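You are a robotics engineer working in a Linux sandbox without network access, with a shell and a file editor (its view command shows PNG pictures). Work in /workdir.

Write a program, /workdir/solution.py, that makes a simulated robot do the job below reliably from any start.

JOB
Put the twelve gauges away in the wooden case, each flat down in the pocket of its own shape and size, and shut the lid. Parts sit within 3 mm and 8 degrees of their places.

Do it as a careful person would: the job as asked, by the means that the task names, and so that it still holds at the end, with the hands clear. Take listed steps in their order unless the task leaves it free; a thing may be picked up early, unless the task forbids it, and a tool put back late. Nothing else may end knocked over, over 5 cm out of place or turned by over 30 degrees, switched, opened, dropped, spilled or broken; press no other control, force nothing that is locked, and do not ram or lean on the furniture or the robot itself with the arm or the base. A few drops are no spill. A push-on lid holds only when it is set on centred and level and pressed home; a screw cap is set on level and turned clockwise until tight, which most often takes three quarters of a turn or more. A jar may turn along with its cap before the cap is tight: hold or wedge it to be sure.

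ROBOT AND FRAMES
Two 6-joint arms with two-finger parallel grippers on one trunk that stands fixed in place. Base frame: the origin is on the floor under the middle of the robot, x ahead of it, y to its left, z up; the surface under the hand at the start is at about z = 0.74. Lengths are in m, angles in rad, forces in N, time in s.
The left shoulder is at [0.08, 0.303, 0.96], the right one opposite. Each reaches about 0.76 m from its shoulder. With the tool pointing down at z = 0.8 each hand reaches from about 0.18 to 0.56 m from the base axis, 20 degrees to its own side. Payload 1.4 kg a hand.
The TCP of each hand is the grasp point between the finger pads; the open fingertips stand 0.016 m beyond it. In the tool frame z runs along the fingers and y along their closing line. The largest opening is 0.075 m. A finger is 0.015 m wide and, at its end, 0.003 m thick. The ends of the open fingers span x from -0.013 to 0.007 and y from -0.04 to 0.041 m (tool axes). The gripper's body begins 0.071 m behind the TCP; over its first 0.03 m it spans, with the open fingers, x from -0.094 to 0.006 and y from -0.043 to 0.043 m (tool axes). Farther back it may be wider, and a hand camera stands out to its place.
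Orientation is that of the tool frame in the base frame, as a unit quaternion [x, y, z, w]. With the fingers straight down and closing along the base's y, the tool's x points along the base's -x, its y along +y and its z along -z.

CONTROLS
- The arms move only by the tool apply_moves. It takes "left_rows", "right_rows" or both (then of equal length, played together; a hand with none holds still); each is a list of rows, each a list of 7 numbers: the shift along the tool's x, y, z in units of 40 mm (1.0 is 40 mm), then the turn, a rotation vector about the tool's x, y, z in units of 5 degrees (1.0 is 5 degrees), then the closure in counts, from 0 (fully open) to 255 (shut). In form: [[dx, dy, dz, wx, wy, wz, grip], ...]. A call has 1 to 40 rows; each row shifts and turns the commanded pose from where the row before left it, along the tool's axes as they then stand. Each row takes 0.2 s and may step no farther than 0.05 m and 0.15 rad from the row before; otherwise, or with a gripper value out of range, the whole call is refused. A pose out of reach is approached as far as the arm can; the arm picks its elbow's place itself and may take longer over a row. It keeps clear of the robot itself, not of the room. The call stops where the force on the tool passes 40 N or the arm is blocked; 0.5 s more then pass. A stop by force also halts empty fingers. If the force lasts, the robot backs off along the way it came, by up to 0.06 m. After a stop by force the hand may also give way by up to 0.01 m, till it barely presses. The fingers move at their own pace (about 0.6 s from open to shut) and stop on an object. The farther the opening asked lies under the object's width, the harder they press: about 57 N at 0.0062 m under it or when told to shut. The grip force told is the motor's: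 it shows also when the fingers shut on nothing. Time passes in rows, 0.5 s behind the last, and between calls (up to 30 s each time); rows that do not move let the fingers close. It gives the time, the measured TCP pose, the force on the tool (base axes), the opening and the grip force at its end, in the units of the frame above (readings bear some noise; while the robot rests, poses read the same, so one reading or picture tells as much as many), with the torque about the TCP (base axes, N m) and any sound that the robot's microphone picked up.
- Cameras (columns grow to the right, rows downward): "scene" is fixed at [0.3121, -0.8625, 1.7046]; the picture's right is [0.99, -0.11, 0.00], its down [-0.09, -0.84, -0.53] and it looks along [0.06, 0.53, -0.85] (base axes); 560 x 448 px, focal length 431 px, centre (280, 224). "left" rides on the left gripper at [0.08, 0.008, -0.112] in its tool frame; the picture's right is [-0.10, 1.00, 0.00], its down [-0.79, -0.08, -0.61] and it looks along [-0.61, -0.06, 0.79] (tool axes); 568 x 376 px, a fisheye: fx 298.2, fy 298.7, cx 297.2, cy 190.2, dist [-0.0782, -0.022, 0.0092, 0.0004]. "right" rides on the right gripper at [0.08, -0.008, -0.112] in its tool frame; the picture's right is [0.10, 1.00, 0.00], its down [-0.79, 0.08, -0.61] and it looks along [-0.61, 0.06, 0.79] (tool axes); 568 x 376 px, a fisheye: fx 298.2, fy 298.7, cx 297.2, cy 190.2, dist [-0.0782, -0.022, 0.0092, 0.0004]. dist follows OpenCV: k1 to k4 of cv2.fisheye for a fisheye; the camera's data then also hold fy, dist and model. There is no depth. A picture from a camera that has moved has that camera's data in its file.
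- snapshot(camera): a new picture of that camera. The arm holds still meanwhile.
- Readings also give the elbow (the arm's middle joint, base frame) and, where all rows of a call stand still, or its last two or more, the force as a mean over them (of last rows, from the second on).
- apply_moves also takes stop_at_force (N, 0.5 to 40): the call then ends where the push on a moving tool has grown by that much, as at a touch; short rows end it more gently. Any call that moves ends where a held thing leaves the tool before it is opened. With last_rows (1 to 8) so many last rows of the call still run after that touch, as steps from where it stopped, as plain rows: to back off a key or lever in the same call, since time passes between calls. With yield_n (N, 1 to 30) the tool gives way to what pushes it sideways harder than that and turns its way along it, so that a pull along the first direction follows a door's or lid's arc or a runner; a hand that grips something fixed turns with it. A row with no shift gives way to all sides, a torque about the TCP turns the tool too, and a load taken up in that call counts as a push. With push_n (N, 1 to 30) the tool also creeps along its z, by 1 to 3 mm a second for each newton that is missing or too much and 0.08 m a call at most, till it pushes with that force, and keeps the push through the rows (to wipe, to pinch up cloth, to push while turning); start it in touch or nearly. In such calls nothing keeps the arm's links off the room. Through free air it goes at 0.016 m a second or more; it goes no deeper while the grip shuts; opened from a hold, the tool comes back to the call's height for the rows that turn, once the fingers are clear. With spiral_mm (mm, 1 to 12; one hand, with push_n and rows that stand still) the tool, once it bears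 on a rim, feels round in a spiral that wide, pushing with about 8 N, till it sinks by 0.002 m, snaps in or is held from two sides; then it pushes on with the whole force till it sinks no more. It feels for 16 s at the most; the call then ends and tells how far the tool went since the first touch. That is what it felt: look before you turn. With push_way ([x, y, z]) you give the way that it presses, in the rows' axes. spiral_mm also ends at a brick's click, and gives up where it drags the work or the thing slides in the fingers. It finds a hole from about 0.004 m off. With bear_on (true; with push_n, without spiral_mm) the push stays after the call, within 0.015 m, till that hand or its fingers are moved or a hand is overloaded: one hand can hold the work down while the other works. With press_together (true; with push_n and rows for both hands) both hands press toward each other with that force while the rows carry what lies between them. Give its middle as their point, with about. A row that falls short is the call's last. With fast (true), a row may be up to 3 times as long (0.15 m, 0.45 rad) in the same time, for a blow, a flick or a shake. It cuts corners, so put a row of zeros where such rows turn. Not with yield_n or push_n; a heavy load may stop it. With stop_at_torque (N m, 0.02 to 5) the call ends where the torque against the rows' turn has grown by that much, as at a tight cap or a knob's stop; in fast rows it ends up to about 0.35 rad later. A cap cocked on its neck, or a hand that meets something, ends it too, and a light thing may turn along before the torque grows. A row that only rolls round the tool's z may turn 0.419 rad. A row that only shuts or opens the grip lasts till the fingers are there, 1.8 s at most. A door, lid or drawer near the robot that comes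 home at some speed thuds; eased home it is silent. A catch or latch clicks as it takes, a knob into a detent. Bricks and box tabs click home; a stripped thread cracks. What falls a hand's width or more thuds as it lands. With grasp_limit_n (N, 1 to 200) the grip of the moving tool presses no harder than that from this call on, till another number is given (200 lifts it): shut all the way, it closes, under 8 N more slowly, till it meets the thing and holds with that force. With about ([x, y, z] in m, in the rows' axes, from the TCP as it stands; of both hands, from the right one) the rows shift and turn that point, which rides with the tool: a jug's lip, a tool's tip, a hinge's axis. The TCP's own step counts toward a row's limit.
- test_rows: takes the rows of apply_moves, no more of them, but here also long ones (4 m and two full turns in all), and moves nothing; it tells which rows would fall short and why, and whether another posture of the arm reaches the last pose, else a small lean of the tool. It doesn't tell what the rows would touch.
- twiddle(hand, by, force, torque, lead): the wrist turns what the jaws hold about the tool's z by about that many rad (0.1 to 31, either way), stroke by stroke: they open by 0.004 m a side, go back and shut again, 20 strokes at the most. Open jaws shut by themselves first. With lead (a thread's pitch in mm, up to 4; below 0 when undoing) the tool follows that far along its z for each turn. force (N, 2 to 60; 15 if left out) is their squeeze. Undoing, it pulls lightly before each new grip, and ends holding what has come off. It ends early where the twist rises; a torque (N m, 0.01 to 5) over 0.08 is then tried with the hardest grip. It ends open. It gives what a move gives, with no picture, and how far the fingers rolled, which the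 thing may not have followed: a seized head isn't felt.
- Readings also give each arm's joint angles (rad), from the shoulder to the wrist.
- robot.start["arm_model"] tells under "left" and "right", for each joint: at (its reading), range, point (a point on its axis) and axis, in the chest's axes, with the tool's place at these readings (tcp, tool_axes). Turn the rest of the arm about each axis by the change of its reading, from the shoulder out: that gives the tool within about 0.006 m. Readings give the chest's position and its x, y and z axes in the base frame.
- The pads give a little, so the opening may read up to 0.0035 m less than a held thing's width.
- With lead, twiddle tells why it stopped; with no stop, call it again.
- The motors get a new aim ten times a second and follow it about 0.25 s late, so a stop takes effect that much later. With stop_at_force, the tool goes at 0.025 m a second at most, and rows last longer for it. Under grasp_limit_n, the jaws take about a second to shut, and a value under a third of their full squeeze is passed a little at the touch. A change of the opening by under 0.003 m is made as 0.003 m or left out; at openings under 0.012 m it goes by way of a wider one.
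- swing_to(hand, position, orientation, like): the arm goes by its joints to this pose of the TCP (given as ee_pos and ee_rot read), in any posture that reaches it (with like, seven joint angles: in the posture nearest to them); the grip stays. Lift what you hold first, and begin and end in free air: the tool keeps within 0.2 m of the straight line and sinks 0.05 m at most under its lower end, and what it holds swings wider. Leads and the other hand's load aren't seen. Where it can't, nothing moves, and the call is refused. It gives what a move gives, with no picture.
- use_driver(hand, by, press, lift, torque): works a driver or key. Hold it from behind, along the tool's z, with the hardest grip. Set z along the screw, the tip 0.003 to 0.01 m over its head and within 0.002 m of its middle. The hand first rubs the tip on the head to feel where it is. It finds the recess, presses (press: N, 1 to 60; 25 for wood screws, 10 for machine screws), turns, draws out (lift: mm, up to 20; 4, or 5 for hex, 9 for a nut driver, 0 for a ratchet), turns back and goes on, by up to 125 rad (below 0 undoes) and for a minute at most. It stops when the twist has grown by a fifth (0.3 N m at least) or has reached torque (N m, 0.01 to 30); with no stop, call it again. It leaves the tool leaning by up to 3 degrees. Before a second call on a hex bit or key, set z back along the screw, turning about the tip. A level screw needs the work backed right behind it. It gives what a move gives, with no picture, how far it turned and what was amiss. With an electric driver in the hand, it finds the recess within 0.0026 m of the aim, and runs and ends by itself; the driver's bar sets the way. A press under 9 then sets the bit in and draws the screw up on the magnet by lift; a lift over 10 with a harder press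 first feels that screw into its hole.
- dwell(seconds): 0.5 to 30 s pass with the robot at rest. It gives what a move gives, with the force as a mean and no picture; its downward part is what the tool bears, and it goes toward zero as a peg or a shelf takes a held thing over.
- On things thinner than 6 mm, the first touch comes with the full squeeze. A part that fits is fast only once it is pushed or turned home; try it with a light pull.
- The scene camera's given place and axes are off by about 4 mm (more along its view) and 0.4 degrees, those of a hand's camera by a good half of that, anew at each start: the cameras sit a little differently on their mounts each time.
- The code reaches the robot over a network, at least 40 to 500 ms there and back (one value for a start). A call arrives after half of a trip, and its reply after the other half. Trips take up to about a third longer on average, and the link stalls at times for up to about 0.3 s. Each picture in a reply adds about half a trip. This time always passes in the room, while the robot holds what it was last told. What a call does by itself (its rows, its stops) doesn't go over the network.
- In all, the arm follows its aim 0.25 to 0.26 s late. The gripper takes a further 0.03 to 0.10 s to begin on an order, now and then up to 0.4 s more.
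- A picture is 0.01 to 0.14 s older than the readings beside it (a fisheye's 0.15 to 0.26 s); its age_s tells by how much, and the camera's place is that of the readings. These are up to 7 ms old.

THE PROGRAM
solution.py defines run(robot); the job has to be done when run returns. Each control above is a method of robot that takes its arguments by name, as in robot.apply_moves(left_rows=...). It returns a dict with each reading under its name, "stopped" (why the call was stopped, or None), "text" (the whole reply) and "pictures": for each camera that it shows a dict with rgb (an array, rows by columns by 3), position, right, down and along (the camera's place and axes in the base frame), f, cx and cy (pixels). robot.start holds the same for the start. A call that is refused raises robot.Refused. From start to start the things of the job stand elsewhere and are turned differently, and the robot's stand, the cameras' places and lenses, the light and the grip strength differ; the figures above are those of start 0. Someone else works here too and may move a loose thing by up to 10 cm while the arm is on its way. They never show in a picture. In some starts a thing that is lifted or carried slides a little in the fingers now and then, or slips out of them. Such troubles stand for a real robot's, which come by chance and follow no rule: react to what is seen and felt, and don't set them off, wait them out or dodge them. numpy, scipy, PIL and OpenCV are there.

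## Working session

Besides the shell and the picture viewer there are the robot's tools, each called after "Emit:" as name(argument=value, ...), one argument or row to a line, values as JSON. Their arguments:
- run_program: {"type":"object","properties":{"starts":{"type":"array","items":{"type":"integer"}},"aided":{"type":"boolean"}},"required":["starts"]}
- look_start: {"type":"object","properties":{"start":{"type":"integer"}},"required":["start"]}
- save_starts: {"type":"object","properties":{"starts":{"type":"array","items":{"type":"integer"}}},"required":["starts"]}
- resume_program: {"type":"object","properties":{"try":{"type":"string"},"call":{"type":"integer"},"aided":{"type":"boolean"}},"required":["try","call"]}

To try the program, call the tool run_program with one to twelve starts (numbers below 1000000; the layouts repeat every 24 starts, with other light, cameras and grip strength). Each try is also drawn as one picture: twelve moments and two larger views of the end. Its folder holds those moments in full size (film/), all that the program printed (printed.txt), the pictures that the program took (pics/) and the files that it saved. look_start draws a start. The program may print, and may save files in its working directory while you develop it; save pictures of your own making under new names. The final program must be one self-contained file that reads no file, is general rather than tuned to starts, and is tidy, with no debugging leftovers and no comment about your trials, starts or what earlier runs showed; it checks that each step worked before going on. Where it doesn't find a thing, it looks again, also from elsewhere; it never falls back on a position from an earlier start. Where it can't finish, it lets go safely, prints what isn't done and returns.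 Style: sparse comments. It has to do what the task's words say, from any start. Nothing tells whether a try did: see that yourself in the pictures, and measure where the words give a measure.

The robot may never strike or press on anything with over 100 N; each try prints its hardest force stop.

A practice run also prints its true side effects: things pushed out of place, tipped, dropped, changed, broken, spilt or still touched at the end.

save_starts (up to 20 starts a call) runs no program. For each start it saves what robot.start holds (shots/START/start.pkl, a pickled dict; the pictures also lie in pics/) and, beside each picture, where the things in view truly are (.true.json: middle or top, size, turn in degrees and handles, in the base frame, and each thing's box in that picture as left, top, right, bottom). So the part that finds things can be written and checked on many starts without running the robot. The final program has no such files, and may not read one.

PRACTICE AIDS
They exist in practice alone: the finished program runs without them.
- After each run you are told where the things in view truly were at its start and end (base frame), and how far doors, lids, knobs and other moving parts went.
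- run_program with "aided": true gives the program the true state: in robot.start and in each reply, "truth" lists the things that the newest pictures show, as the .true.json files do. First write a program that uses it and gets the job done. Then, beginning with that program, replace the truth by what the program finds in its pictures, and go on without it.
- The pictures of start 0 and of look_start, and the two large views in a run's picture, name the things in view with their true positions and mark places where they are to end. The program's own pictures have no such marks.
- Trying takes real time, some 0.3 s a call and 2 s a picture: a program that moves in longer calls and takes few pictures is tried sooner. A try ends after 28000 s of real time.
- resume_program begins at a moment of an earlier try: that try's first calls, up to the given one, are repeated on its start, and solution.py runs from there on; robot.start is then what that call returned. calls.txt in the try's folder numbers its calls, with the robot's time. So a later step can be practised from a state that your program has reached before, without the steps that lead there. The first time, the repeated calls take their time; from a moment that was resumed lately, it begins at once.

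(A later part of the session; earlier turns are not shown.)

```bash
cd /workdir && cat src/d_vision.py src/d_vision2.py
```

```text
# ---------------------------------------------------------------- pictures

TABLE_COLOUR = np.array([160, 172, 180], np.float32)
# z, back edge and thickness of a finger at its sections
FINGER = ((0.015, -0.004, 0.003), (-0.011, -0.023, 0.0075), (-0.048, -0.049, 0.023), (-0.064, -0.058, 0.0255))


def hand_hulls(side, opening):
    half = opening / 2
    sections = [corners((back, half, z), (0.006, half + thick, z)) for z, back, thick in FINGER]
    finger = [np.vstack(pair) for pair in zip(sections, sections[1:])]
    rack = corners((-0.03, half - 0.033, -0.074), (0.006, half + 0.025, -0.064)) * [1, side, 1]
    body = corners((-0.04, -0.043, -0.11), (-0.001, 0.043, -0.07))
    return finger + [part * [1, -1, 1] for part in finger] + [rack, body]


def camera_pose(data):
    T = shift(*data["position"])
    T[:3, :3] = Rotation.from_matrix(np.array([data["right"], data["down"], data["along"]]).T).as_matrix()
    return T


def sample(image, pixels):
    table = pixels.reshape(len(pixels), -1, 2).astype(np.float32)
    return cv2.remap(image, table, None, cv2.INTER_LINEAR).reshape(pixels.shape[:-1] + image.shape[2:])


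def disc(radius):
    return cv2.getStructuringElement(cv2.MORPH_ELLIPSE, (2 * radius + 1, 2 * radius + 1))


def is_felt(c):
    return (c[..., 0] > 2.1 * c[..., 1] + 3) & (c[..., 1] - c[..., 2] < 0.1 * c[..., 0] + 2)


def is_table(c):
    r, g, b = np.moveaxis(c / TABLE_COLOUR, -1, 0)
    return (b > 0.87 * r) & (b > 0.92 * g) & (r + b > 1.83 * g) & (g > 0.4)


class Picture:
    def __init__(self, camera, data):
        self.camera = camera
        self.rgb = data["rgb"].astype(np.float32)
        self.focal = np.array([data["f"], data.get("fy", data["f"])])
        self.centre = np.array([data["cx"], data["cy"]]) - 0.5
        self.dist = data.get("dist")
        self.pose = camera_pose(data)
        rows, columns = np.indices(self.rgb.shape[:2])
        self.clear = np.zeros(rows.shape, np.uint8)
        self.clear[2:-2, 2:-2] = 1
        if self.dist is not None:
            self.clear[np.hypot(columns - self.centre[0], rows - self.centre[1]) > 0.955 * data["f"]] = 0

    def edges(self):
        return edge_maps(self)

    def bend(self, angle):
        if self.dist is None:
            return np.tan(np.minimum(angle, 1.3))
        return angle * np.polyval([*self.dist[::-1], 1], np.minimum(angle, 1.4) ** 2)

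    def project(self, points):
        across = norm(points[..., :2]) + 1e-12
        scale = self.bend(np.arctan2(across, points[..., 2])) / across
        return points[..., :2] * scale[..., None] * self.focal + self.centre

    def pixels(self, points):
        return self.project(carry(inv(self.pose), points))

    def ground(self, pixels, height):
        """Where the rays through pixels meet a level plane."""
        across = (pixels - self.centre) / self.focal
        angles = np.linspace(0, 1.3, 400)
        angle = np.interp(norm(across), self.bend(angles), angles)[..., None]
        rays = np.concatenate([unit(across) * np.sin(angle), np.cos(angle)], -1) @ self.pose[:3, :3].T
        return self.pose[:3, 3] + rays * (height - self.pose[2, 3]) / np.minimum(rays[..., 2:], -1e-3)

    def balance(self):
        """Take out cast and exposure, going by the pale table top ahead of the robot."""
        pixels = self.pixels(np.stack(grid(np.arange(0.22, 0.8, 0.01), np.arange(-0.55, 0.5, 0.01), TABLE), -1))[None]
        colours = sample(cv2.blur(self.rgb, (5, 5)), pixels)[sample(self.clear, pixels) > 0]
        colours = colours[(colours[:, 2] > 0.7 * colours[:, 0]) & (colours[:, 2] > 60)]
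        if len(colours) > 100:
            self.rgb *= TABLE_COLOUR / np.median(colours[colours[:, 2] >= np.median(colours[:, 2])], 0)

    def without(self, hulls, margin=3):
        """Mask of the clear pixels outside the given convex bodies."""
        hidden = np.zeros_like(self.clear)
        for hull in hulls:
            local = carry(inv(self.pose), hull)
            local = local[local[:, 2] > -0.3 * norm(local)]
            if len(local) > 2:
                cv2.fillConvexPoly(hidden, cv2.convexHull(self.project(local).round().astype(np.int32)), 1)
        return self.clear & (1 - cv2.dilate(hidden, disc(margin)))


# ---------------------------------------------------------------- edge models
# A row holds a piece's middle, half its span, the colour step from its left to its right (zero: any) and a weight.

ANY, TO_LIGHT, TO_FELT = np.array([[0, 0, 0], [0.4, 0.4, 0.4], [1, -0.7, 0]])
TO_WOOD, TO_TABLE, TO_FRAME = np.array([[-0.3, 1, 0], [-0.3, 0, 1], [0.6, -0.4, -0.8]])


def pieces(starts, ends, length, step=ANY, weights=1.0):
    counts = np.maximum(np.round(norm(ends - starts) / length), 1).astype(int) * (np.asarray(weights) > 0)
    which = np.repeat(np.arange(len(starts)), counts)
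    span = (ends - starts)[which] / counts[which, None]
    place = np.arange(len(which)) - (np.cumsum(counts) - counts)[which] + 0.5
    return np.c_[starts[which] + place[:, None] * span, 0.42 * span, np.tile(step, (len(which), 1)),
                 np.broadcast_to(weights, len(starts))[which]]


def raised(outline, z):
    return np.c_[outline, np.full(len(outline), z)]


def loop(outline, z, length, step=ANY, weights=1.0):
    return pieces(raised(outline, z), raised(np.roll(outline, -1, 0), z), length, step, weights)


def widened(outline, by):
    after = normals_of(outline)
    before = np.roll(after, 1, 0)
    return outline + by * (before + after) / (1 + np.sum(before * after, 1))[:, None]


def open_hand_edges(side):
    inner = [[-36.8, 38.6, -24], [-28.6, 38.6, -10], [-11.3, 38.6, 14]]
    outer = [[6, 41.1, 12], [6, 45.15, -11], [6, 52.15, -28], [6, 58.9, -44]]
    rack, heel = [[6, 11.5, -63.8], [6, 25.5, -63.8]], [[0, 66, -60], [-20, 66, -60]]
    body = [[-1, 1, -70.7], [-1, 21, -70.7]]
    lines = [(np.array(line) * [1, s, 1])[::s] / 1000
             for s, more in ((side, [rack]), (-side, [heel, body])) for line in [inner, outer] + more]
    return np.vstack([pieces(line[1:], line[:-1], 0.003, TO_LIGHT, 0.3) for line in lines])


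LABELS = np.array([
    [-116.38, -85.03, 7.29, 5.66], [-103.31, -85.53, 13.65, 4.45], [-30.65, -85.06, 16.32, 5.61],
    [-12.42, -85.52, 14.29, 4.47], [36.53, -85.08, 6.24, 5.78], [49.42, -85.52, 14.31, 4.5],
    [115.86, -84.92, 14.73, 6.13], [-112.46, -39.03, 37.9, 5.57], [-26.15, -33.63, 28.93, 5.55],
    [45.83, -28.05, 29.04, 5.6], [115.95, -26.24, 36.82, 5.58], [-112.39, 43.79, 38.67, 4.84],
    [-36.2, 47.28, 38.73, 5.74], [36.02, 50.46, 38.9, 5.73], [114.02, 48.94, 36.14, 5.95]]) / 1000
FELT = rectangle(0.31284, 0.19234)


def pocket_outline(gauge):
    outline = gauge.outline * (0.89 if gauge.shape == "ball" else 1.0)
    return widened(outline, PLAY - 0.00005) * (1.006 if gauge.round else 1.0) + gauge.pocket


FELT_EDGES = loop(FELT, -0.0001, 0.012, TO_WOOD)
INSERT_EDGES = np.vstack(
    [loop(pocket_outline(gauge), INSERT, 0.008, TO_FELT) for gauge in GAUGES]
    + [loop(polygon(gauge.bore - 0.0027, 14)[::-1] + gauge.pocket, INSERT, 0.008, TO_FELT)
       for gauge in GAUGES if gauge.bore]
    + [loop(rectangle(*box[2:])[::-1] + box[:2], -0.0013, 0.01, TO_WOOD, 0.5) for box in LABELS])


def case_edges(eye):
    outline = rectangle(0.3298, 0.2098)
    facing = np.sum(normals_of(outline) * (eye[:2] - outline), 1) > 0
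    return np.vstack([FELT_EDGES, INSERT_EDGES, loop(outline, -0.0005, 0.012, TO_TABLE, ~facing * [1, 1, 0, 1]),
                      loop(rectangle(0.329, 0.209), -0.0293, 0.012, TO_TABLE, 0.3 * facing)])


def prism_edges(outline, low, high, eye, length, smooth=False):
    """Outline pieces count in full, those between two visible faces by half."""
    squareness = np.sum(normals_of(outline) * (eye[:2] - outline), 1) / norm(eye)
    facing, plain = squareness > 0, squareness > 0.12
    parts = [loop(outline, z, length, ANY, np.where(facing, 0.5 * plain, 1) if seen else 1.0 * facing)
             for z, seen in ((high, eye[2] > high), (low, eye[2] < low))]
    upright = (facing != np.roll(facing, 1)) + (0 if smooth else 0.5) * (plain & np.roll(plain, 1))
    return np.vstack(parts + [pieces(raised(outline, low), raised(outline, high), length, ANY, upright)])


def gauge_edges(gauge, eye):
    if gauge.shape == "ball":
        sight = eye - [0, 0, gauge.radius]
        near = gauge.radius / norm(sight)
        across = unit(np.cross(sight, [0.01, 0.02, 1]))
        axes = np.array([across, np.cross(unit(sight), across), unit(sight)])
        rim = gauge.radius * (raised(polygon(1.003 * np.sqrt(1 - near ** 2), 32), near) @ axes + [0, 0, 1])
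        return pieces(rim, np.roll(rim, -1, 0), 1.0)
    outline = widened(gauge.outline, -BEVEL) * (1.006 if gauge.round else 1)
    edges = prism_edges(outline, BEVEL, gauge.height - BEVEL, eye, 0.006, gauge.round)
    if gauge.shape == "vee":
        groove = np.array([[[x, y, 0.028], [x, 0, 0.0172]] for x in (-0.022, 0.022) for y in (-0.011, 0.011)])
        open_to_eye = eye[2] - 0.0172 > np.sign(groove[:, 0, 1]) * eye[1]
        edges = np.vstack([edges[(edges[:, 2] < 0.027) | (np.abs(edges[:, 1]) > 0.011)],
                           pieces(groove[:, 0], groove[:, 1], 0.006, ANY, 0.7 * open_to_eye)])
    if gauge.bore:
        bore = polygon(1.006 * gauge.bore, 24)
        through = norm(bore + (eye[:2] - bore) * gauge.height / eye[2]) < gauge.bore - 0.002
        edges = np.vstack([edges, loop(bore, gauge.height, 1.0, ANY, 0.5), loop(bore, 0, 1.0, ANY, 0.7 * through)])
    return edges


def edges_above(gauge, height, eye):
    edges = gauge_edges(gauge, eye)
    return edges[edges[:, 2] > height]


BALL = np.vstack([raised(polygon(np.cos(angle), 12), np.sin(angle)) for angle in np.arange(-3, 4) / 2])


def gauge_hull(gauge):
    if gauge.shape == "ball":
        return gauge.radius * (BALL + [0, 0, 1])
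    return np.vstack([raised(gauge.outline, 0), raised(gauge.outline, gauge.height)])


def lid_edges(eye):
    """The outline of the frame, of its window and of its tab."""
    parts = [prism_edges(rectangle(0.05, 0.017) - [0, 0.2205], 0.011, 0.017, eye, 0.01)]
    for size, sense in (((0.33, 0.21), -1), ((0.313, 0.193), 1)):
        outline = rectangle(*size) - [0, 0.107]
        wall_seen = sense * np.sum(normals_of(outline) * (eye[:2] - outline), 1) < 0
        for z, face_seen in ((0.0, eye[2] < 0), (0.04, eye[2] > 0.04)):
            edges = loop(outline, z, 0.012, sense * np.sign(eye[2] - z) * TO_FRAME, 1.0 * (wall_seen != face_seen))
            other_face = edges[:, :3] + (eye - edges[:, :3]) * (0.04 - 2 * z) / (eye[2] - z)
            parts.append(edges[(sense < 0) | (inset(outline, other_face) > 0)])
    return np.vstack(parts)


def lid_hulls():
    outline = raised(rectangle(0.321, 0.201) - [0, 0.107], 0.02)
    rails = pieces(outline, np.roll(outline, -1, 0), 0.055)
    halves = np.abs(rails[:, 3:6]) * 1.2 + [0.0045, 0.0045, 0.02]
    return [corners(at - half, at + half) for at, half in zip(rails[:, :3], halves)] + [corners(*TAB_BOX)]


# ---------------------------------------------------------------- fitting

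def edge_frames(picture, T, edges):
    """Pixels, normals and half spans of pieces, and how each moves along its normal with the pose."""
    points = edges[:, :3]
    pixels = picture.project(carry(T, points + 1e-5 * np.eye(4, 3)[:, None]))
    slopes = (pixels[:3] - pixels[3]) / 1e-5
    spans = np.einsum("kni,nk->ni", slopes, edges[:, 3:6])
    normals = unit(spans)[:, ::-1] * [-1, 1]
    pull = np.einsum("kni,ni->nk", slopes, normals)
    return pixels[3], normals, spans, np.c_[pull, np.cross(points, pull)]


def find_steps(picture, mask, edges, pixels, normals, spans, reach):
    """For each piece: how far off the best colour step lies, how clear it is, and whether it could be seen."""
    offsets = np.arange(-reach - 2, reach + 2.01, 0.5)
    across = pixels[:, None] + offsets[:, None] * normals[:, None]
    spots = across[:, :, None] + np.linspace(-1, 1, 7)[:, None] * spans[:, None, None]
    colour = sample(picture.rgb, spots).mean(2)
    free = sample(mask, spots[:, 4:-4, ::3]).min(2) > 0
    change = colour[:, 4:] - colour[:, :-4]
    rise = np.where(edges[:, 6:9].any(1)[:, None], np.einsum("nkc,nc->nk", change, edges[:, 6:9]),
                    0.6 * norm(2 * change - change.mean(2, keepdims=True)))
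    peak = rise[:, 2:-2]
    strength = peak / (3 + 0.05 * colour[:, 4:-4].max(2)) * ((peak >= rise[:, 1:-3]) & (peak > rise[:, 3:-1]) & free)
    best = np.argmax(np.minimum(strength, 3 + 0.1 * strength) * (strength > 0.8)
                     * np.exp(-(offsets[4:-4] / reach) ** 2), 1)
    rows = np.arange(len(edges))
    before, at, after = (rise[rows, best + k] for k in (1, 2, 3))
    clarity = np.clip((strength[rows, best] - 0.8) / 1.5, 0, 1)
    found = offsets[best + 4] + 0.25 * (before - after) / np.minimum(before - 2 * at + after, -1e-6)
    visible = free[:, free.shape[1] // 2]
    return found * (clarity > 0), clarity * visible, visible


@dataclass
class Fit:
    deviation: np.ndarray
    root: np.ndarray
    evidence: np.ndarray
    matched: float
    visible: float

    @property
    def share(self):
        return self.matched / max(self.visible, 1e-9)

    @property
    def score(self):
        return self.matched - 0.35 * self.visible


def fit_edges(picture, mask, model, T, prior, reaches, deviation=np.zeros(6)):
    """Move a model, expected at T in the camera with covariance `prior`, onto the picture's edges."""
    stiffness = np.linalg.inv(prior + 1e-12 * np.eye(6))
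    for reach in reaches:
        now = T @ from_vector(deviation)
        edges = model(inv(now)[:3, 3])
        pixels, normals, spans, J = edge_frames(picture, now, edges)
        found, clarity, visible = find_steps(picture, mask, edges, pixels, normals, spans, reach)
        step = np.zeros(6)
        for tolerance in reach * np.array([0.8, 0.5, 0.35, 0.3, 0.3]):
            weights = 2 * clarity * edges[:, 9] / (1 + ((found - J @ step) / tolerance) ** 2) ** 2
            information = J.T @ (J * weights[:, None])
            step = np.linalg.solve(information + stiffness, J.T @ (weights * found) - stiffness @ deviation)
        deviation = to_vector(from_vector(deviation) @ from_vector(step))
    misses = found - J @ step
    root = np.linalg.cholesky(information + 1e-3 * np.eye(6)).T
    evidence = root @ deviation + np.linalg.solve(root.T, J.T @ (weights * misses))
    return Fit(deviation, root, evidence, np.sum(edges[:, 9] * (clarity > 0.1) * (np.abs(misses) < 1.0)),
               np.sum(edges[:, 9] * visible))


def felt_votes(picture, mask):
    """+1 on the red insert, below zero on what cannot be it, 0 where the view is blocked."""
    smooth = cv2.GaussianBlur(picture.rgb, (0, 0), 1)
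    felt = cv2.morphologyEx(is_felt(smooth).astype(np.uint8), cv2.MORPH_OPEN, disc(1))
    felt = cv2.morphologyEx(felt, cv2.MORPH_CLOSE, disc(7)) > 0
    return (np.where(felt, 1, np.where(is_table(smooth), -1, -0.4)) * mask).astype(np.float32)


def fit_felt(picture, votes, T, prior, deviation):
    """Rough pose of the case from the border of the red region."""
    stiffness = np.linalg.inv(prior + 1e-12 * np.eye(6))
    for reach in (60, 40, 25, 14):
        pixels, normals, _, J = edge_frames(picture, T @ from_vector(deviation), FELT_EDGES)
        offsets = np.arange(-reach, reach + 1)
        profile = sample(votes, pixels[:, None] + offsets[:, None] * normals[:, None])
        best, rows = np.clip(np.argmax(np.cumsum(profile, 1), 1), 4, 2 * reach - 4), np.arange(len(J))
        sure = (profile[rows, best - 2] > 0.5) & (profile[rows, best + 2] < -0.2) & (profile[rows, best + 4] < -0.2)
        step = np.zeros(6)
        for tolerance in reach * np.array([1, 0.5, 0.25, 0.15]):
            weights = 0.1 * sure / (1 + ((offsets[best] - J @ step) / tolerance) ** 2) ** 2
            step = np.linalg.solve(J.T @ (J * weights[:, None]) + stiffness,
                                   J.T @ (weights * offsets[best]) - stiffness @ deviation)
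        deviation = to_vector(from_vector(deviation) @ from_vector(step))
    return deviation


CELL = 0.005
FLOOR = np.stack(np.meshgrid(np.arange(0.0, 1.1, CELL), np.arange(-1.0, 1.0, CELL), indexing="ij"), -1)


def seen_from_above(picture, image, height):
    return sample(image, picture.pixels(np.dstack([FLOOR, np.full(FLOOR.shape[:2], height)])))


def guess_case(votes):
    """Pose of the case, but for a half turn, from votes on the plane of its rim."""
    best = -np.inf, None
    cells = np.stack(np.meshgrid(*[np.arange(-40, 41) * CELL] * 2, indexing="ij"), -1)
    for yaw in np.radians(np.arange(0, 180, 4)):
        inside = np.all(np.abs(cells @ rot(2, yaw)[:2, :2]) < FELT[2], -1).astype(np.float32)
        score = cv2.filter2D(votes, -1, inside, borderType=cv2.BORDER_CONSTANT)
        if score.max() > best[0]:
            best = score.max(), flat(*FLOOR.reshape(-1, 2)[score.argmax()], RIM, yaw)
    return best[1]
# ---------------------------------------------------------------- recognising gauges

BEARINGS, BORDER = 8, 200
FINISHES = ("black", "brass", "white", "steel")


def edge_maps(picture):
    """Strength of thin edges, evidence for an edge across each of some bearings, and the edges' own bearings."""
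    smooth = cv2.GaussianBlur(picture.rgb, (0, 0), 0.8)
    vivid = 2.5 * smooth - 1.5 * smooth.mean(2, keepdims=True)
    gx, gy = cv2.Sobel(vivid, -1, 1, 0), cv2.Sobel(vivid, -1, 0, 1)
    xx, xy, yy = (np.einsum("ijc,ijc->ij", a, b) for a, b in ((gx, gx), (gx, gy), (gy, gy)))
    bearing = np.arctan2(2 * xy, xx - yy) / 2
    size = 0.15 * np.sqrt(np.hypot(xx - yy, 2 * xy))
    here, across = np.dstack(np.indices(size.shape, np.float32)[::-1]), np.dstack([np.cos(bearing), np.sin(bearing)])
    near, far = ([sample(size, here + s * across) for s in (d, -d)] for d in (1, 3))
    strength = (size - np.minimum(*far)) * (size >= np.maximum(*near)) / (3 + 0.05 * smooth.max(2))
    maps = [np.clip((strength - 0.45) / 0.7, 0, 1)
            * np.clip(2 - np.abs(wrap(bearing - k * np.pi / BEARINGS, np.pi)) / 0.28, 0, 1) for k in range(BEARINGS)]
    return strength, np.array([np.minimum(3.3 * cv2.GaussianBlur(m, (0, 0), 1.1), 1) for m in maps]), bearing


def finish_maps(picture):
    """Evidence for each finish, from the colour beside that of the table nearby."""
    smooth = cv2.blur(picture.rgb, (3, 3))
    bare = is_table(smooth) & (cv2.dilate((picture.edges[0] > 0.9).astype(np.uint8), disc(5)) == 0)
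    bare = bare.astype(np.float32)[..., None]
    nearby = (cv2.blur(smooth * bare, (61, 61)) + 0.01 * TABLE_COLOUR) / (cv2.blur(bare, (61, 61))[..., None] + 0.01)
    colour = smooth / nearby
    light, warm = colour.mean(2), (colour[..., 0] - colour[..., 2]) / (colour[..., 0] + 0.1)
    distinct = np.maximum(np.maximum(np.abs(light - 0.97) / 0.15, np.abs(warm) / 0.06) - 1, -0.5)
    return np.clip([np.minimum((0.52 - light) / 0.15, (0.4 - warm) / 0.1),
                    np.maximum((warm - 0.31) / 0.12, np.minimum((light - 1.3) / 0.1, 0)),
                    np.min([(light - 0.72) / 0.15, (warm - 0.05) / 0.05, (0.38 - warm) / 0.1], 0),
                    np.min([(light - 0.3) / 0.1, (0.36 - warm) / 0.08, distinct], 0)], -1, 1)


def gauge_evidence(picture, mask):
    evidence = (np.concatenate([picture.edges[1] - 0.45, finish_maps(picture)]) * mask).astype(np.float32)
    return np.pad(evidence, ((0, 0), (BORDER, BORDER), (BORDER, BORDER)))


def silhouette(picture, gauge, pose):
    outline = cv2.convexHull(picture.pixels(carry(pose, gauge_hull(gauge))).round().astype(np.int32))
    return cv2.fillConvexPoly(np.zeros_like(picture.clear), outline, 1) > 0


@dataclass
class Match:
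    gauge: Gauge
    pose: np.ndarray
    score: float
    share: float


def match_gauge(picture, evidence, gauge, spot, yaws, reach):
    """The best place for a gauge within `reach` pixels of a spot."""
    stride, best = 1 + (reach > 6) + (reach > 40), (-np.inf,)
    windows = np.lib.stride_tricks.sliding_window_view(evidence, (2 * reach + 1,) * 2, (1, 2))[..., ::stride, ::stride]
    middle = np.array([spot]) + [0, 0, gauge.height / 2]
    centre = picture.pixels(middle)[0]
    for yaw in yaws:
        T = inv(picture.pose) @ flat(*spot, yaw)
        edges = gauge_edges(gauge, inv(T)[:3, 3])
        tails, heads = picture.project(carry(T, edges[:, :3] + np.multiply.outer([-1, 1], edges[:, 3:6])))
        bearings = np.round(np.arctan2(*(heads - tails).T * [[1], [-1]]) * BEARINGS / np.pi).astype(int) % BEARINGS
        lengths = edges[:, 9] * norm(heads - tails) * norm(T[:3, 3]) / picture.focal[0]
        rim, pixels = np.flatnonzero(edges[:, 9] == 1), (heads + tails) / 2
        inward = 0.82 if gauge.bore else np.resize([0.8, 0.45], len(rim))[:, None]
        pixels = np.vstack([pixels, centre + inward * (pixels[rim] - centre)])
        layers = np.r_[bearings, np.full(len(rim), BEARINGS + FINISHES.index(gauge.finish))]
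        u, v = np.clip(np.round(pixels).astype(int) + BORDER - reach, 0, np.array(windows.shape[2:0:-1]) - 1).T
        scores = np.einsum("n,nij->ij", np.r_[lengths, 0.3 * lengths[rim]].astype(np.float32), windows[layers, v, u])
        if scores.max() > best[0]:
            best = scores.max(), lengths.sum(), yaw, np.array(np.unravel_index(scores.argmax(), scores.shape)[::-1])
    score, length, yaw, offset = best
    spot = (*picture.ground(centre + stride * offset - reach, middle[0, 2])[:2], spot[2])
    if stride > 1 and score > 0:
        return match_gauge(picture, evidence, gauge, spot, [0] if gauge.round else yaw + np.array([-0.06, 0, 0.06]), 3)
    return Match(gauge, flat(*spot, yaw), score, score / length)


def edge_directions(picture, pixels):
    """The main directions, on the table, of the edges through some pixels."""
    bearing = picture.edges[2][pixels[:, 1], pixels[:, 0]]
    along = picture.ground(pixels + np.c_[-np.sin(bearing), np.cos(bearing)], TABLE) - picture.ground(pixels, TABLE)
    angles = np.radians(np.arange(180))
    votes = np.exp(-(wrap(np.arctan2(along[:, 1], along[:, 0]) - angles[:, None], np.pi) / 0.1) ** 2).sum(1)
    peaks = votes * (votes >= np.roll(votes, 1)) * (votes > np.roll(votes, -1))
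    return angles[np.argsort(-peaks)[:3]]


def likely_yaws(gauge, directions):
    yaws = [0.0] if gauge.round else []
    for yaw in [] if gauge.round else np.add.outer(directions, np.arange(4) * np.pi / 2).ravel():
        if np.all(np.abs(wrap(yaw - np.array(yaws), 2 * np.pi / gauge.turns)) > 0.06):
            yaws.append(yaw)
    return yaws


def on_rest(rest, point):
    return np.all(np.abs(carry(inv(rest), point[None])[0, :2]) < REST.outline[2])


def recognise(picture, evidence, busy, wanted):
    """For each thing that stands out from the table, the gauges it may be, best first."""
    count, labels = cv2.connectedComponents(cv2.dilate(busy, disc(3)))
    rows, columns = np.nonzero(busy)
    matches = []
    for label in range(1, count):
        pixels = np.c_[columns, rows][labels[rows, columns] == label]
        centre, size, _ = cv2.minAreaRect(pixels)
        spot = picture.ground(np.array(centre), TABLE + 0.014) - [0, 0, 0.014]
        sight = picture.pose[:3, 3] - spot
        scale = picture.focal[0] / norm(sight)
        if min(size) < 0.008 * scale or not 0.018 < max(size) / scale < 0.33 or sight[2] < 0.35 * norm(sight):
            continue
        reach = int(min(max(0.02 * scale, max(size) / 2 - 0.012 * scale, 7), 130))
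        directions = edge_directions(picture, pixels)
        matches += [match_gauge(picture, evidence, gauge, spot, likely_yaws(gauge, directions), reach)
                    for gauge in wanted if gauge is not REST or max(size) > 0.06 * scale]
    things, shapes = [], []
    for match in sorted(matches, key=lambda m: -m.score):
        if match.share < 0.1:
            continue
        shape = silhouette(picture, match.gauge, match.pose)
        rivals = [thing for thing, other in zip(things, shapes) if np.sum(shape & other) > 0.3 * np.sum(shape)]
        if match.gauge.shape == "ball" and match.share > 0.4 and any(thing[0].gauge is REST for thing in rivals):
            middle = (match.pose @ up(match.gauge.radius))[None, :3, 3]
            spot = picture.ground(picture.pixels(middle)[0], middle[0, 2] + 0.01) - [0, 0, match.gauge.radius]
            if any(on_rest(thing[0].pose, spot) for thing in rivals if thing[0].gauge is REST):
                match = match_gauge(picture, evidence, match.gauge, spot, [0], 3)
            rivals = [thing for thing in rivals if thing[0].gauge is not REST]
        if rivals and norm((rivals[0][0].pose - match.pose)[:2, 3]) < 0.02:
            rivals[0].append(match)
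        elif not rivals and match.share > 0.25:
            things.append([match])
            shapes.append(shape)
    return things
```

```bash
cd /workdir && cat src/b_kinematics.py; cat ed.py lg.py seg.sh dv.py tv.py
```

```text
# ---------------------------------------------------------------- kinematics

SIDES = {"left": 1, "right": -1}
UPPER_ARM, FOREARM, ELBOW_BEND, WRIST = 0.264, 0.25224, 0.24018, 0.0739
WRIST_TO_TCP = np.array([0.044, 0.0, 0.1664])
JOINT_LOW = np.array([-1.7, -0.8, 0.52, -1.47, -1.42, -1.99])
JOINT_HIGH = np.array([1.7, 1.95, 2.75, 1.47, 1.42, 1.99])
JOINT_SLACK = np.array([0.2, 0.05, 0.08, 0.035, 0.07, 0.035])
JOINT_STOPS = np.array([[-2.0, -1.2, 0.26, -1.53, -1.53, -2.053], [2.0, 2.05, 2.9, 1.53, 1.53, 2.053]])
PARKED = {side: np.array([0.35 * side, -0.35, 1.95, 1.25, 0.0, 0.0]) for side in SIDES.values()}
WIDE = 0.075
PINCH = np.array([-0.001, 0.0, 0.008])


def shoulder(side):
    return np.array([0.06, 0.3 * side, 0.96])


def links(side, q):
    """Frames of the upper arm, forearm, wrist and tool."""
    upper = flat(*shoulder(side), q[..., 0]) @ shift(0.02, 0, 0) @ rot(1, q[..., 1])
    fore = upper @ up(UPPER_ARM) @ rot(1, q[..., 2] - ELBOW_BEND)
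    wrist = fore @ up(FOREARM) @ rot(1, q[..., 3] + ELBOW_BEND)
    tool = wrist @ up(WRIST) @ rot(0, q[..., 4]) @ rot(2, q[..., 5]) @ shift(*WRIST_TO_TCP)
    return upper, fore, wrist, tool


def forward(side, q):
    return links(side, np.asarray(q))[3]


def inverse(side, T):
    """Joint angles for tool poses; a pose out of reach gives an elbow beyond its limit."""
    w = T[..., :3, 3] - T[..., :3, :3] @ WRIST_TO_TCP - shoulder(side)
    swing = np.arctan2(w[..., 1], w[..., 0])
    R = rot(2, -swing) @ T
    pitch = np.arctan2(R[..., 0, 2], R[..., 2, 2]) % (2 * np.pi)
    out = norm(w[..., :2]) - 0.02 - WRIST * np.sin(pitch)
    rise = w[..., 2] - WRIST * np.cos(pitch)
    cosine = (out ** 2 + rise ** 2 - UPPER_ARM ** 2 - FOREARM ** 2) / (2 * UPPER_ARM * FOREARM)
    bend = np.arccos(np.clip(cosine, -1, 1))
    lift = np.arctan2(out, rise) - np.arctan2(FOREARM * np.sin(bend), UPPER_ARM + FOREARM * np.cos(bend))
    elbow = bend + ELBOW_BEND
    return np.stack([swing, lift, elbow, pitch - lift - elbow, -np.arcsin(np.clip(R[..., 1, 2], -1, 1)),
                     np.arctan2(R[..., 1, 0], R[..., 1, 1])], -1)


def aim(yaw, tilt, bank=0.0):
    """Tool pose about its pinch point: fingers down, then tilted toward `yaw` and banked sideways."""
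    return rot(2, yaw) @ rot(0, bank) @ rot(1, np.pi - np.asarray(tilt)) @ shift(*-PINCH)


def grid(*axes):
    return [a.ravel() for a in np.meshgrid(*axes, indexing="ij")]


# ---------------------------------------------------------------- clearance

LINK_BALLS = (
    np.array([[0, 0, 0.13, 0.045], [0, 0, 0.2, 0.047], [0, 0, 0.264, 0.055]]),
    np.array([[-0.05, 0, 0.05, 0.05], [-0.036, 0, 0.105, 0.043], [-0.024, 0, 0.155, 0.042],
              [-0.012, 0, 0.205, 0.044]]),
    np.array([[0, 0, 0, 0.046], [-0.07, 0, 0.072, 0.049], [0, 0, 0.06, 0.04]]),
)
HAND_BALLS = np.array([
    [-0.044, 0, -0.125, 0.038], [-0.074, 0.026, -0.082, 0.029], [-0.074, -0.026, -0.082, 0.029],
    [-0.014, 0.026, -0.082, 0.029], [-0.014, -0.026, -0.082, 0.029], [0.008, 0, -0.122, 0.014],
    [0.032, 0, -0.121, 0.014], [0.056, 0, -0.12, 0.014], [0.086, 0, -0.12, 0.021]])
# x, distance from the pad, z, radius
FINGER_BALLS = np.array([
    [0.002, 0.001, 0.0125, 0.0035], [0.003, 0.002, 0.0, 0.0035], [-0.01, 0.002, 0.0, 0.0035],
    [0.002, 0.004, -0.015, 0.006], [-0.02, 0.004, -0.015, 0.006], [-0.001, 0.008, -0.032, 0.01],
    [-0.03, 0.006, -0.032, 0.01], [-0.005, 0.012, -0.055, 0.017], [-0.031, 0.012, -0.057, 0.016],
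    [-0.057, 0.011, -0.059, 0.016], [-0.083, 0.01, -0.062, 0.016]])
TRUNK_BOXES = (((-0.08, -0.435, 0.785), (0.168, 0.435, 0.848)), ((-0.08, -0.04, 0.8), (0.01, 0.04, 1.8)),
               ((0.01, 0.25, 0.8), (0.125, 0.35, 1.01)), ((0.01, -0.35, 0.8), (0.125, -0.25, 1.01)))


def arm_balls(side, q, opening, load=None):
    """Centres and radii of balls that cover the arm and what it holds."""
    fingers = [(FINGER_BALLS + [0, opening / 2, 0, 0]) * [1, s, 1, 1] for s in (1, -1)]
    groups = LINK_BALLS + (np.vstack([HAND_BALLS, *fingers] + ([] if load is None else [load])),)
    centres = [carry(frame, group[:, :3]) for frame, group in zip(links(side, q), groups)]
    return np.concatenate(centres, -2), np.concatenate([group[:, 3] for group in groups])


def load_balls(gauge, in_hand):
    if gauge.shape == "ball":
        return np.c_[carry(in_hand, np.array([[0, 0, gauge.radius]])), gauge.radius]
    outline = gauge.outline[::3] if gauge.round else gauge.outline
    points = np.c_[outline - 0.006 * unit(outline), np.full(len(outline), 0.008)]
    return np.c_[carry(in_hand, points), np.full(len(points), 0.008)]


@dataclass
class Solid:
    """A box, or the upright cylinder inside it."""
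    frame: np.ndarray
    box: tuple
    round: bool = False

    def distance(self, points):
        low, high = np.array(self.box)
        local = np.abs(carry(inv(self.frame), points.reshape(-1, 3)) - (low + high) / 2).T
        if self.round:
            local[0], local[1] = np.hypot(local[0], local[1]), -1
        gap = local - (high - low)[:, None] / 2
        outside = np.sqrt(np.sum(np.maximum(gap, 0) ** 2, 0))
        return (outside + np.minimum(gap.max(0), 0)).reshape(points.shape[:-1])

    def corners(self):
        return carry(self.frame, corners(*self.box))


@dataclass
class Walls:
    outline: np.ndarray

    def distance(self, points):
        return inset(self.outline, points)


def case_solids(case, lid_angle):
    lid = case @ lid_frame(lid_angle)
    return [Solid(case, CASE_BOX), Solid(lid, LID_BOX), Solid(lid, TAB_BOX)]


TRUNK = [Solid(np.eye(4), box) for box in TRUNK_BOXES]


class Space:
    """What one arm has to keep clear of."""

    def __init__(self, arm, solids, opening, load=None, other_q=None):
        self.side, self.error, self.solids, self.opening, self.load = arm.side, arm.usual_error, solids, opening, load
        self.other_arm = arm_balls(-arm.side, PARKED[-arm.side] if other_q is None else other_q, WIDE)

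    def gaps(self, q):
        """Distances of the arm from the table and from everything else."""
        centres, radii = arm_balls(self.side, q, self.opening, self.load)
        others, sizes = self.other_arm
        squares = np.sum(centres ** 2, -1)[..., None] + np.sum(others ** 2, -1) - 2 * centres @ others.T
        nearest = np.min([solid.distance(centres) for solid in self.solids]
                         + [(np.sqrt(np.abs(squares)) - sizes).min(2) - 0.025], 0)
        # The robot guards its own body by the joints' readings, not by their true angles.
        as_read = arm_balls(self.side, q - self.error, self.opening, self.load)[0]
        nearest[:, 3:] = np.min([nearest[:, 3:], TRUNK[0].distance(as_read[:, 3:]) - 0.005]
                                + [solid.distance(centres[:, 3:]) for solid in TRUNK], 0)
        own = norm(centres[:, 10:, None] - centres[:, None, :6]) - radii[:6]
        nearest[:, 10:] = np.minimum(nearest[:, 10:], own.min(2) + 0.012)
        return (centres[..., 2] - radii).min(1) - TABLE, (nearest - radii).min(1)

    def clearance(self, q):
        return np.minimum(*self.gaps(q))

    def headroom(self, q):
        """Clearance for travel, which keeps well above whatever lies on the table."""
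        table, rest = self.gaps(q)
        return np.minimum(0.3 * table, rest)
import glob
def rep(old,new,count=1):
    hits=[f for f in sorted(glob.glob('/workdir/src/*.py')) if old in open(f).read()]
    n=sum(open(f).read().count(old) for f in hits)
    if n==0 or (count and n!=count): print('!! %d matches:'%n,old[:70]);return
    for f in hits: s=open(f).read();open(f,'w').write(s.replace(old,new))
def cut(a,b,new):
    """replace from a up to (not including) b; b None = end of file"""
    hits=[f for f in sorted(glob.glob('/workdir/src/*.py')) if a in open(f).read()]
    if len(hits)!=1: print('!! %d files:'%len(hits),a[:70]);return
    s=open(hits[0]).read();i=s.index(a);j=len(s) if b is None else s.index(b,i+1);open(hits[0],'w').write(s[:i]+new+s[j:])
"""lg.py run [pattern] : the main lines of logs"""
import sys,glob,re
pat=sys.argv[2] if len(sys.argv)>2 else '==|TROUBLE|CRASH|STOPPED|REFUSED|TEXT|Error|File "'
for f in sorted(glob.glob(f'/workdir/runs/{sys.argv[1]}*/log.txt')):
    print('#',f.split('/')[-2])
    for l in open(f):
        if re.search(pat,l): print(re.sub(r' +',' ',l.rstrip())[:190])
# seg.sh run t0 t1 [exclude]
awk -v a=$2 -v b=$3 '$1>=a && $1<=b' runs/$1/log.txt | grep -Ev "${4:-fit case|settle}" | tr -s ' ' | sed 's/\[ /[/g; s/\. /  /g; s/\.\]/]/g; s/ \]/]/g' | tr -s ' ' | cut -c1-120 | awk '/ pic /{printf "\n%d %s:",$1,$3;next}{$1="";printf "%s",$0}'; echo
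import os;os.environ['OPENBLAS_NUM_THREADS']='1'
from lib import *;from mont import mont
import pickle,glob,sys,time
cv2.setNumThreads(1);np.set_printoptions(linewidth=200,suppress=True,precision=1)
BY={g.name:g for g in GAUGES}
try: BY[REST.name]=REST
except NameError: pass
class R: pass
def load(run,k):
    """scene state just before picture k of a run, and the picture"""
    d=pickle.load(open(f'runs/{run}/st/{k:03d}.pkl','rb'));r=R();r.start=pickle.load(open(f'runs/{run}/calls.pkl','rb'))[2];S=Scene(r)
    vars(S.belief).update(d['belief'])
    for n,a in S.arms.items(): vars(a).update(d['arms'][n])
    S.lying={BY[n]:p for n,p in d['lying'].items()};S.seated={BY[n] for n in d['seated']};S.held=BY.get(d['held']);S.finger_fits=d['ff'];S.table=d['table'];S.d=d
    if 'finds' in d: S.table_votes=d['tv'].astype(float);S.finds=[Find({BY[n]:v for n,v in a.items()},{BY[n]:v for n,v in b.items()},w,h) for a,b,w,h in d['finds']]
    return S,S.develop(d['cam'],d['data'])
def tpose(d,g):
    t=d['truth'].get(g.name);return t and flat(*t['centre'][:2],t['centre'][2]-g.height/2,np.radians(t['yaw'])*(not g.round))
def crop(p,P,g,half=70,z=4,draw=True,gamma=.6):
    c=p.pixels((P@up(g.height/2))[None,:3,3])[0];M=np.array([[z,0,z*(half-c[0])],[0,z,z*(half-c[1])]])
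    im=cv2.warpAffine((255*(p.rgb.clip(0,255)/255)**gamma).astype(np.uint8),M,(int(2*half*z),)*2,flags=cv2.INTER_CUBIC)[...,::-1].copy()
    if draw:
        for q in p.pixels(carry(P,gauge_edges(g,(inv(P)@p.pose)[:3,3])[:,:3])): cv2.circle(im,np.round(M@[*q,1]).astype(int),1,(0,255,0),-1)
    return im
def npics(run): return len(glob.glob(f'runs/{run}/st/*.pkl'))
if __name__=='__main__':
    ims=[]
    for a in sys.argv[1:]:
        if '_' in a: run=a;continue
        S,p=load(run,int(a));im=p.rgb.clip(0,255).astype(np.uint8)[...,::-1].copy();cv2.putText(im,run+' '+a,(4,14),0,.45,(0,255,255));ims.append(im)
    mont(ims,min(3,len(ims)),'v/m.png')
"""tv.py run k.. : pictures with true (green) and believed (red) things"""
from dv import *
ims=[]
for a in sys.argv[1:]:
    if '_' in a: run=a;continue
    S,p=load(run,int(a));im=p.rgb.clip(0,255).astype(np.uint8)[...,::-1].copy();cv2.putText(im,run+' '+a,(4,14),0,.45,(0,255,255))
    for g in (*GAUGES,REST):
        for P,c in ((tpose(S.d,g),(0,255,0)),(S.lying.get(g),(0,0,255))):
            if P is not None:
                for q in p.pixels(carry(P,gauge_edges(g,(inv(P)@p.pose)[:3,3])[::2,:3])): cv2.circle(im,np.round(q).astype(int),1,c,-1)
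    ims.append(im)
mont(ims,min(3,len(ims)),'v/m.png')
```

```bash
cd /workdir && python3 lg.py 014_start2/ '== slide|gone|moved|== prepare|TROUBLE' 2>/dev/null | head -5; grep -E '== slide|gone|moved|== prepare|TROUBLE' runs/014_start2/log.txt runs/014_start12/log.txt | tr -s ' ' | cut -c14-190; grep -h SITS runs/014_*/log.txt | awk '{for(i=1;i<=NF;i++) if($i ~ /^[01]\.[0-9][0-9]$/){printf "%s%s:%s/%s ",substr($3,1,1),substr($4,1,1),$i,$(i+1);break}}'
```

```text
t2/log.txt: 69.1 == prepare [ 73.4 -47.2 400. ] cpu 21 extra 0
t2/log.txt: 387.5 == slide left [-22. -68. -2.] [-9.3 3.6 0. ] 11 expect [ 69.6 -56.6 337.7] goal [ 73.6 -47.1 400.6]
t2/log.txt: 413.4 gone [-138.6 33.2 1.9]
t2/log.txt: 420.5 moved [ 0.9 -0.4 4.7]
t2/log.txt: 420.5 == slide left [-22. -68. -2.] [-9.4 3.5 0. ] 11 expect [ 69.6 -56.6 337.7] goal [ 72.6 -46.9 395.5]
t2/log.txt: 443.4 gone [-158.3 55.9 -10.4]
t2/log.txt: 449.4 moved [ 0.2 -0.1 2.3]
t2/log.txt: 449.4 == slide left [-22. -68. -2.] [-9.4 3.5 0. ] 11 expect [ 69.6 -56.6 337.7] goal [ 72.2 -46.8 393.1]
t2/log.txt: 470.3 gone [-159.3 56. -10.1]
t2/log.txt: 477.3 moved [ 0.3 -0.2 2.1]
t2/log.txt: 477.3 == slide left [-22. -68. -2.] [-9.4 3.5 0. ] 11 expect [ 69.6 -56.6 337.7] goal [ 71.8 -46.6 390.8]
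t2/log.txt: 499.8 gone [-160.7 56.3 -10.1]
t2/log.txt: 505.7 moved [ 0.8 -0.8 5. ]
t2/log.txt: 505.7 == slide left [-22. -68. -2.] [-9.4 3.4 0. ] 10 expect [ 63. -51.1 310.4] goal [ 70.7 -46.2 385.6]
t2/log.txt: 525.3 gone [-115.8 -0.8 11.3]
t2/log.txt: 532.5 moved [ 0.3 -0.4 2.2]
t2/log.txt: 532.5 == slide left [-22. -68. -2.] [-9.4 3.4 0. ] 10 expect [ 63. -51.1 310.4] goal [ 70.2 -46. 383.3]
t2/log.txt: 553.5 gone [-125.4 20.5 6.4]
t2/log.txt: 559.6 moved [ 0.5 -0.5 4. ]
t2/log.txt: 559.6 == slide left [-22. -68. -2.] [-9.4 3.4 0. ] 10 expect [ 63. -51.1 310.4] goal [ 69.4 -45.7 379.1]
t2/log.txt: 580.1 gone [-116.7 -1.8 11.8]
t2/log.txt: 586.2 moved [ 0.2 -0.2 1.4]
t2/log.txt: 586.2 == slide left [-22. -68. -2.] [-9.4 3.4 0. ] 10 expect [ 63. -51.1 310.4] goal [ 69.1 -45.5 377.5]
t2/log.txt: 605.5 gone [-117.7 -2.2 11. ]
t2/log.txt: 612.9 moved [-0. 0. 0.6]
t2/log.txt: 612.9 == slide left [-22. -68. -2.] [-9.4 3.3 0. ] 10 expect [ 63. -51.1 310.4] goal [ 68.9 -45.5 376.6]
t2/log.txt: 632.1 gone [-117.3 -1.6 11.1]
t2/log.txt: 640.5 moved [ 0.6 -0.6 4.3]
t2/log.txt: 640.5 == slide left [-22. -68. -2.] [-9.4 3.3 0. ] 10 expect [ 63. -51.1 310.4] goal [ 68.1 -45.2 372.2]
t2/log.txt: 661.1 gone [-116.4 -2.3 11.4]
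t2/log.txt: 668.3 moved [-0. -0. 0.4]
t2/log.txt: 668.3 == slide left [-22. -68. -2.] [-9.4 3.3 0. ] 10 expect [ 63. -51.1 310.4] goal [ 68. -45.1 371.6]
t2/log.txt: 688.9 gone [-116.9 -2.3 11. ]
t2/log.txt: 696.1 moved [ 0.6 -0.5 3.3]
t2/log.txt: 696.1 == slide left [-22. -68. -2.] [-9.5 3.3 0. ] 10 expect [ 63. -51.1 310.4] goal [ 67.1 -44.8 368. ]
t2/log.txt: 715.7 gone [-127.3 21.4 4.9]
t2/log.txt: 723.0 moved [ 0.4 -0.5 3.3]
t2/log.txt:1311.0 == prepare [ 78.6 -52.7 433.3] cpu 127 extra 1
t2/log.txt:1311.0 == slide left [-22. -68. -2.] [-9.5 3.3 0. ] 11 expect [ 69.6 -56.6 337.7] goal [ 71.8 -49.7 400. ]
t2/log.txt:1346.1 gone [-159.7 50.6 -11.5]
t12/log.txt: 41.3 == prepare [ 0. 0. -200.] cpu 15 extra 0
t12/log.txt: 41.3 == slide left [-136.5 -121.4 -8. ] [6.6 7.5 0. ] 3 expect [ -4.3 10.7 -103.3] goal [ 0. 0. -200.]
t12/log.txt: 66.0 gone [ 8.4 18.2 7.6]
t12/log.txt: 71.8 moved [ -4.3 8.7 -57. ]
t12/log.txt: 71.8 == slide right [116. 66. -2.] [-7. -7.1 0. ] 3 expect [ 9.5 -12.4 -109.4] goal [ 4.9 -8.4 -142.9]
t12/log.txt: 92.7 gone [ -5.8 -19.8 8.2]
t12/log.txt: 98.5 moved [ 0.9 -4.1 -26.4]
t12/log.txt: 98.5 == slide right [116. 66. -2.] [-7.2 -6.9 0. ] 2 expect [ 6.1 -8.3 -73.4] goal [ 4.2 -4.3 -117.9]
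t12/log.txt: 114.0 gone [-3.2 -7.6 5.1]
t12/log.txt: 119.9 moved [ 0.3 -2.1 -14.6]
t12/log.txt: 119.9 == slide right [116. 66. -2.] [-7.3 -6.8 0. ] 1 expect [ 3. -4.2 -36.9] goal [ 3.9 -2.3 -103.4]
t12/log.txt: 133.4 gone [ 1.8 -2.5 2. ]
t12/log.txt: 139.3 moved [ 0. -0.1 -0.1]
t12/log.txt: 139.3 == slide right [116. 66. -2.] [-7.3 -6.8 0. ] 1 expect [ 3. -4.2 -36.9] goal [ 4. -2.2 -103. ]
t12/log.txt: 153.2 gone [-0.4 -2.4 2.8]
t12/log.txt: 159.0 moved [ 0.2 -0.6 -4.4]
t12/log.txt: 159.0 == slide right [116. 66. -2.] [-7.3 -6.8 0. ] 1 expect [ 3. -4.2 -36.9] goal [ 3.8 -1.6 -98.8]
t12/log.txt: 174.9 gone [ 1.6 -2.2 1.8]
t12/log.txt: 182.0 moved [-0. -0. 0.1]
t12/log.txt: 182.0 == slide right [116. 66. -2.] [-7.3 -6.8 0. ] 1 expect [ 3. -4.2 -36.9] goal [ 3.8 -1.6 -98.6]
t12/log.txt: 196.9 gone [ 1.5 -0.6 2.1]
t12/log.txt: 204.0 moved [ 0. -0. 0.2]
t12/log.txt: 204.0 == slide right [116. 66. -2.] [-7.3 -6.8 0. ] 1 expect [ 3. -4.2 -36.9] goal [ 3.8 -1.6 -98.8]
t12/log.txt: 218.7 gone [ 1.4 -2.3 2. ]
t12/log.txt: 224.7 moved [ 0. -0. 0.1]
t12/log.txt: 224.7 == slide right [116. 66. -2.] [-7.3 -6.8 0. ] 1 expect [ 3. -4.2 -36.9] goal [ 3.8 -1.6 -98.7]
t12/log.txt: 240.4 gone [ 1.3 -1. 2. ]
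t12/log.txt: 247.3 moved [-0. -0.1 0.3]
t12/log.txt: 247.3 == slide right [116. 66. -2.] [-7.3 -6.8 0. ] 1 expect [ 3. -4.2 -36.9] goal [ 3.8 -1.5 -99. ]
t12/log.txt: 262.1 gone [ 0.7 -2.1 1.4]
t12/log.txt: 269.1 moved [0.1 0. 0.6]
t12/log.txt: 269.1 == slide right [116. 66. -2.] [-7.3 -6.8 0. ] 1 expect [ 3. -4.2 -36.9] goal [ 3.8 -1.5 -99.2]
t12/log.txt: 283.7 gone [ 1. -0.8 1.6]
t12/log.txt: 290.6 moved [ 0. 0.1 -0.6]
t12/log.txt: 290.6 == slide right [116. 66. -2.] [-7.3 -6.8 0. ] 1 expect [ 3. -4.2 -36.9] goal [ 3.7 -1.6 -98.4]
t12/log.txt: 309.3 gone [3.5 0.3 4.6]
t12/log.txt: 315.1 moved [-0.1 -0.1 0.5]
t12/log.txt: 646.1 TROUBLE the long gauge block does not go into its pocket @stow>transfer>insert
t12/log.txt:1147.6 TROUBLE the hand does not get to its place @stow>transfer>pick>close_in
lg:0.83/30 lr:0.66/38 mg:1.00/22 mr:0.79/33 sg:0.78/18 sr:0.62/32 hg:0.88/16 vb:0.62/26 ag:0.65/17 sr:0.67/32 hg:0.74/17 lg:0.89/28 lr:0.78/36 mr:0.71/34 mm:0.97/32 mg:0.91/22 vb:0.81/30 sg:0.79/19 sm:0.91/23 lm:1.00/32 mm:1.00/22 lm:1.00/23 ag:0.88/25 sr:0.62/34 vb:0.84/25 sg:0.85/19 hg:0.81/16 sm:0.78/32 ag:1.00/24 sr:0.69/32 mg:0.82/22 lr:0.68/36 mr:0.56/34 hg:0.77/17 sg:0.95/19 vb:0.82/30 sm:1.00/22 mm:0.97/32 lm:0.97/32 lg:0.90/30 ag:0.76/25 hg:1.00/18 sr:0.77/32 mr:0.78/34 lr:0.78/34 mg:1.00/22 lg:0.75/28 sg:0.75/20 sm:0.88/32 mm:0.97/32 sr:0.73/32 lr:0.70/35 mg:0.82/22 mr:0.57/36 lg:0.89/28 ag:1.00/24 hg:0.89/17 sg:0.90/20 vb:0.76/30 lm:1.00/26 sm:1.00/22 mm:0.94/32 
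```

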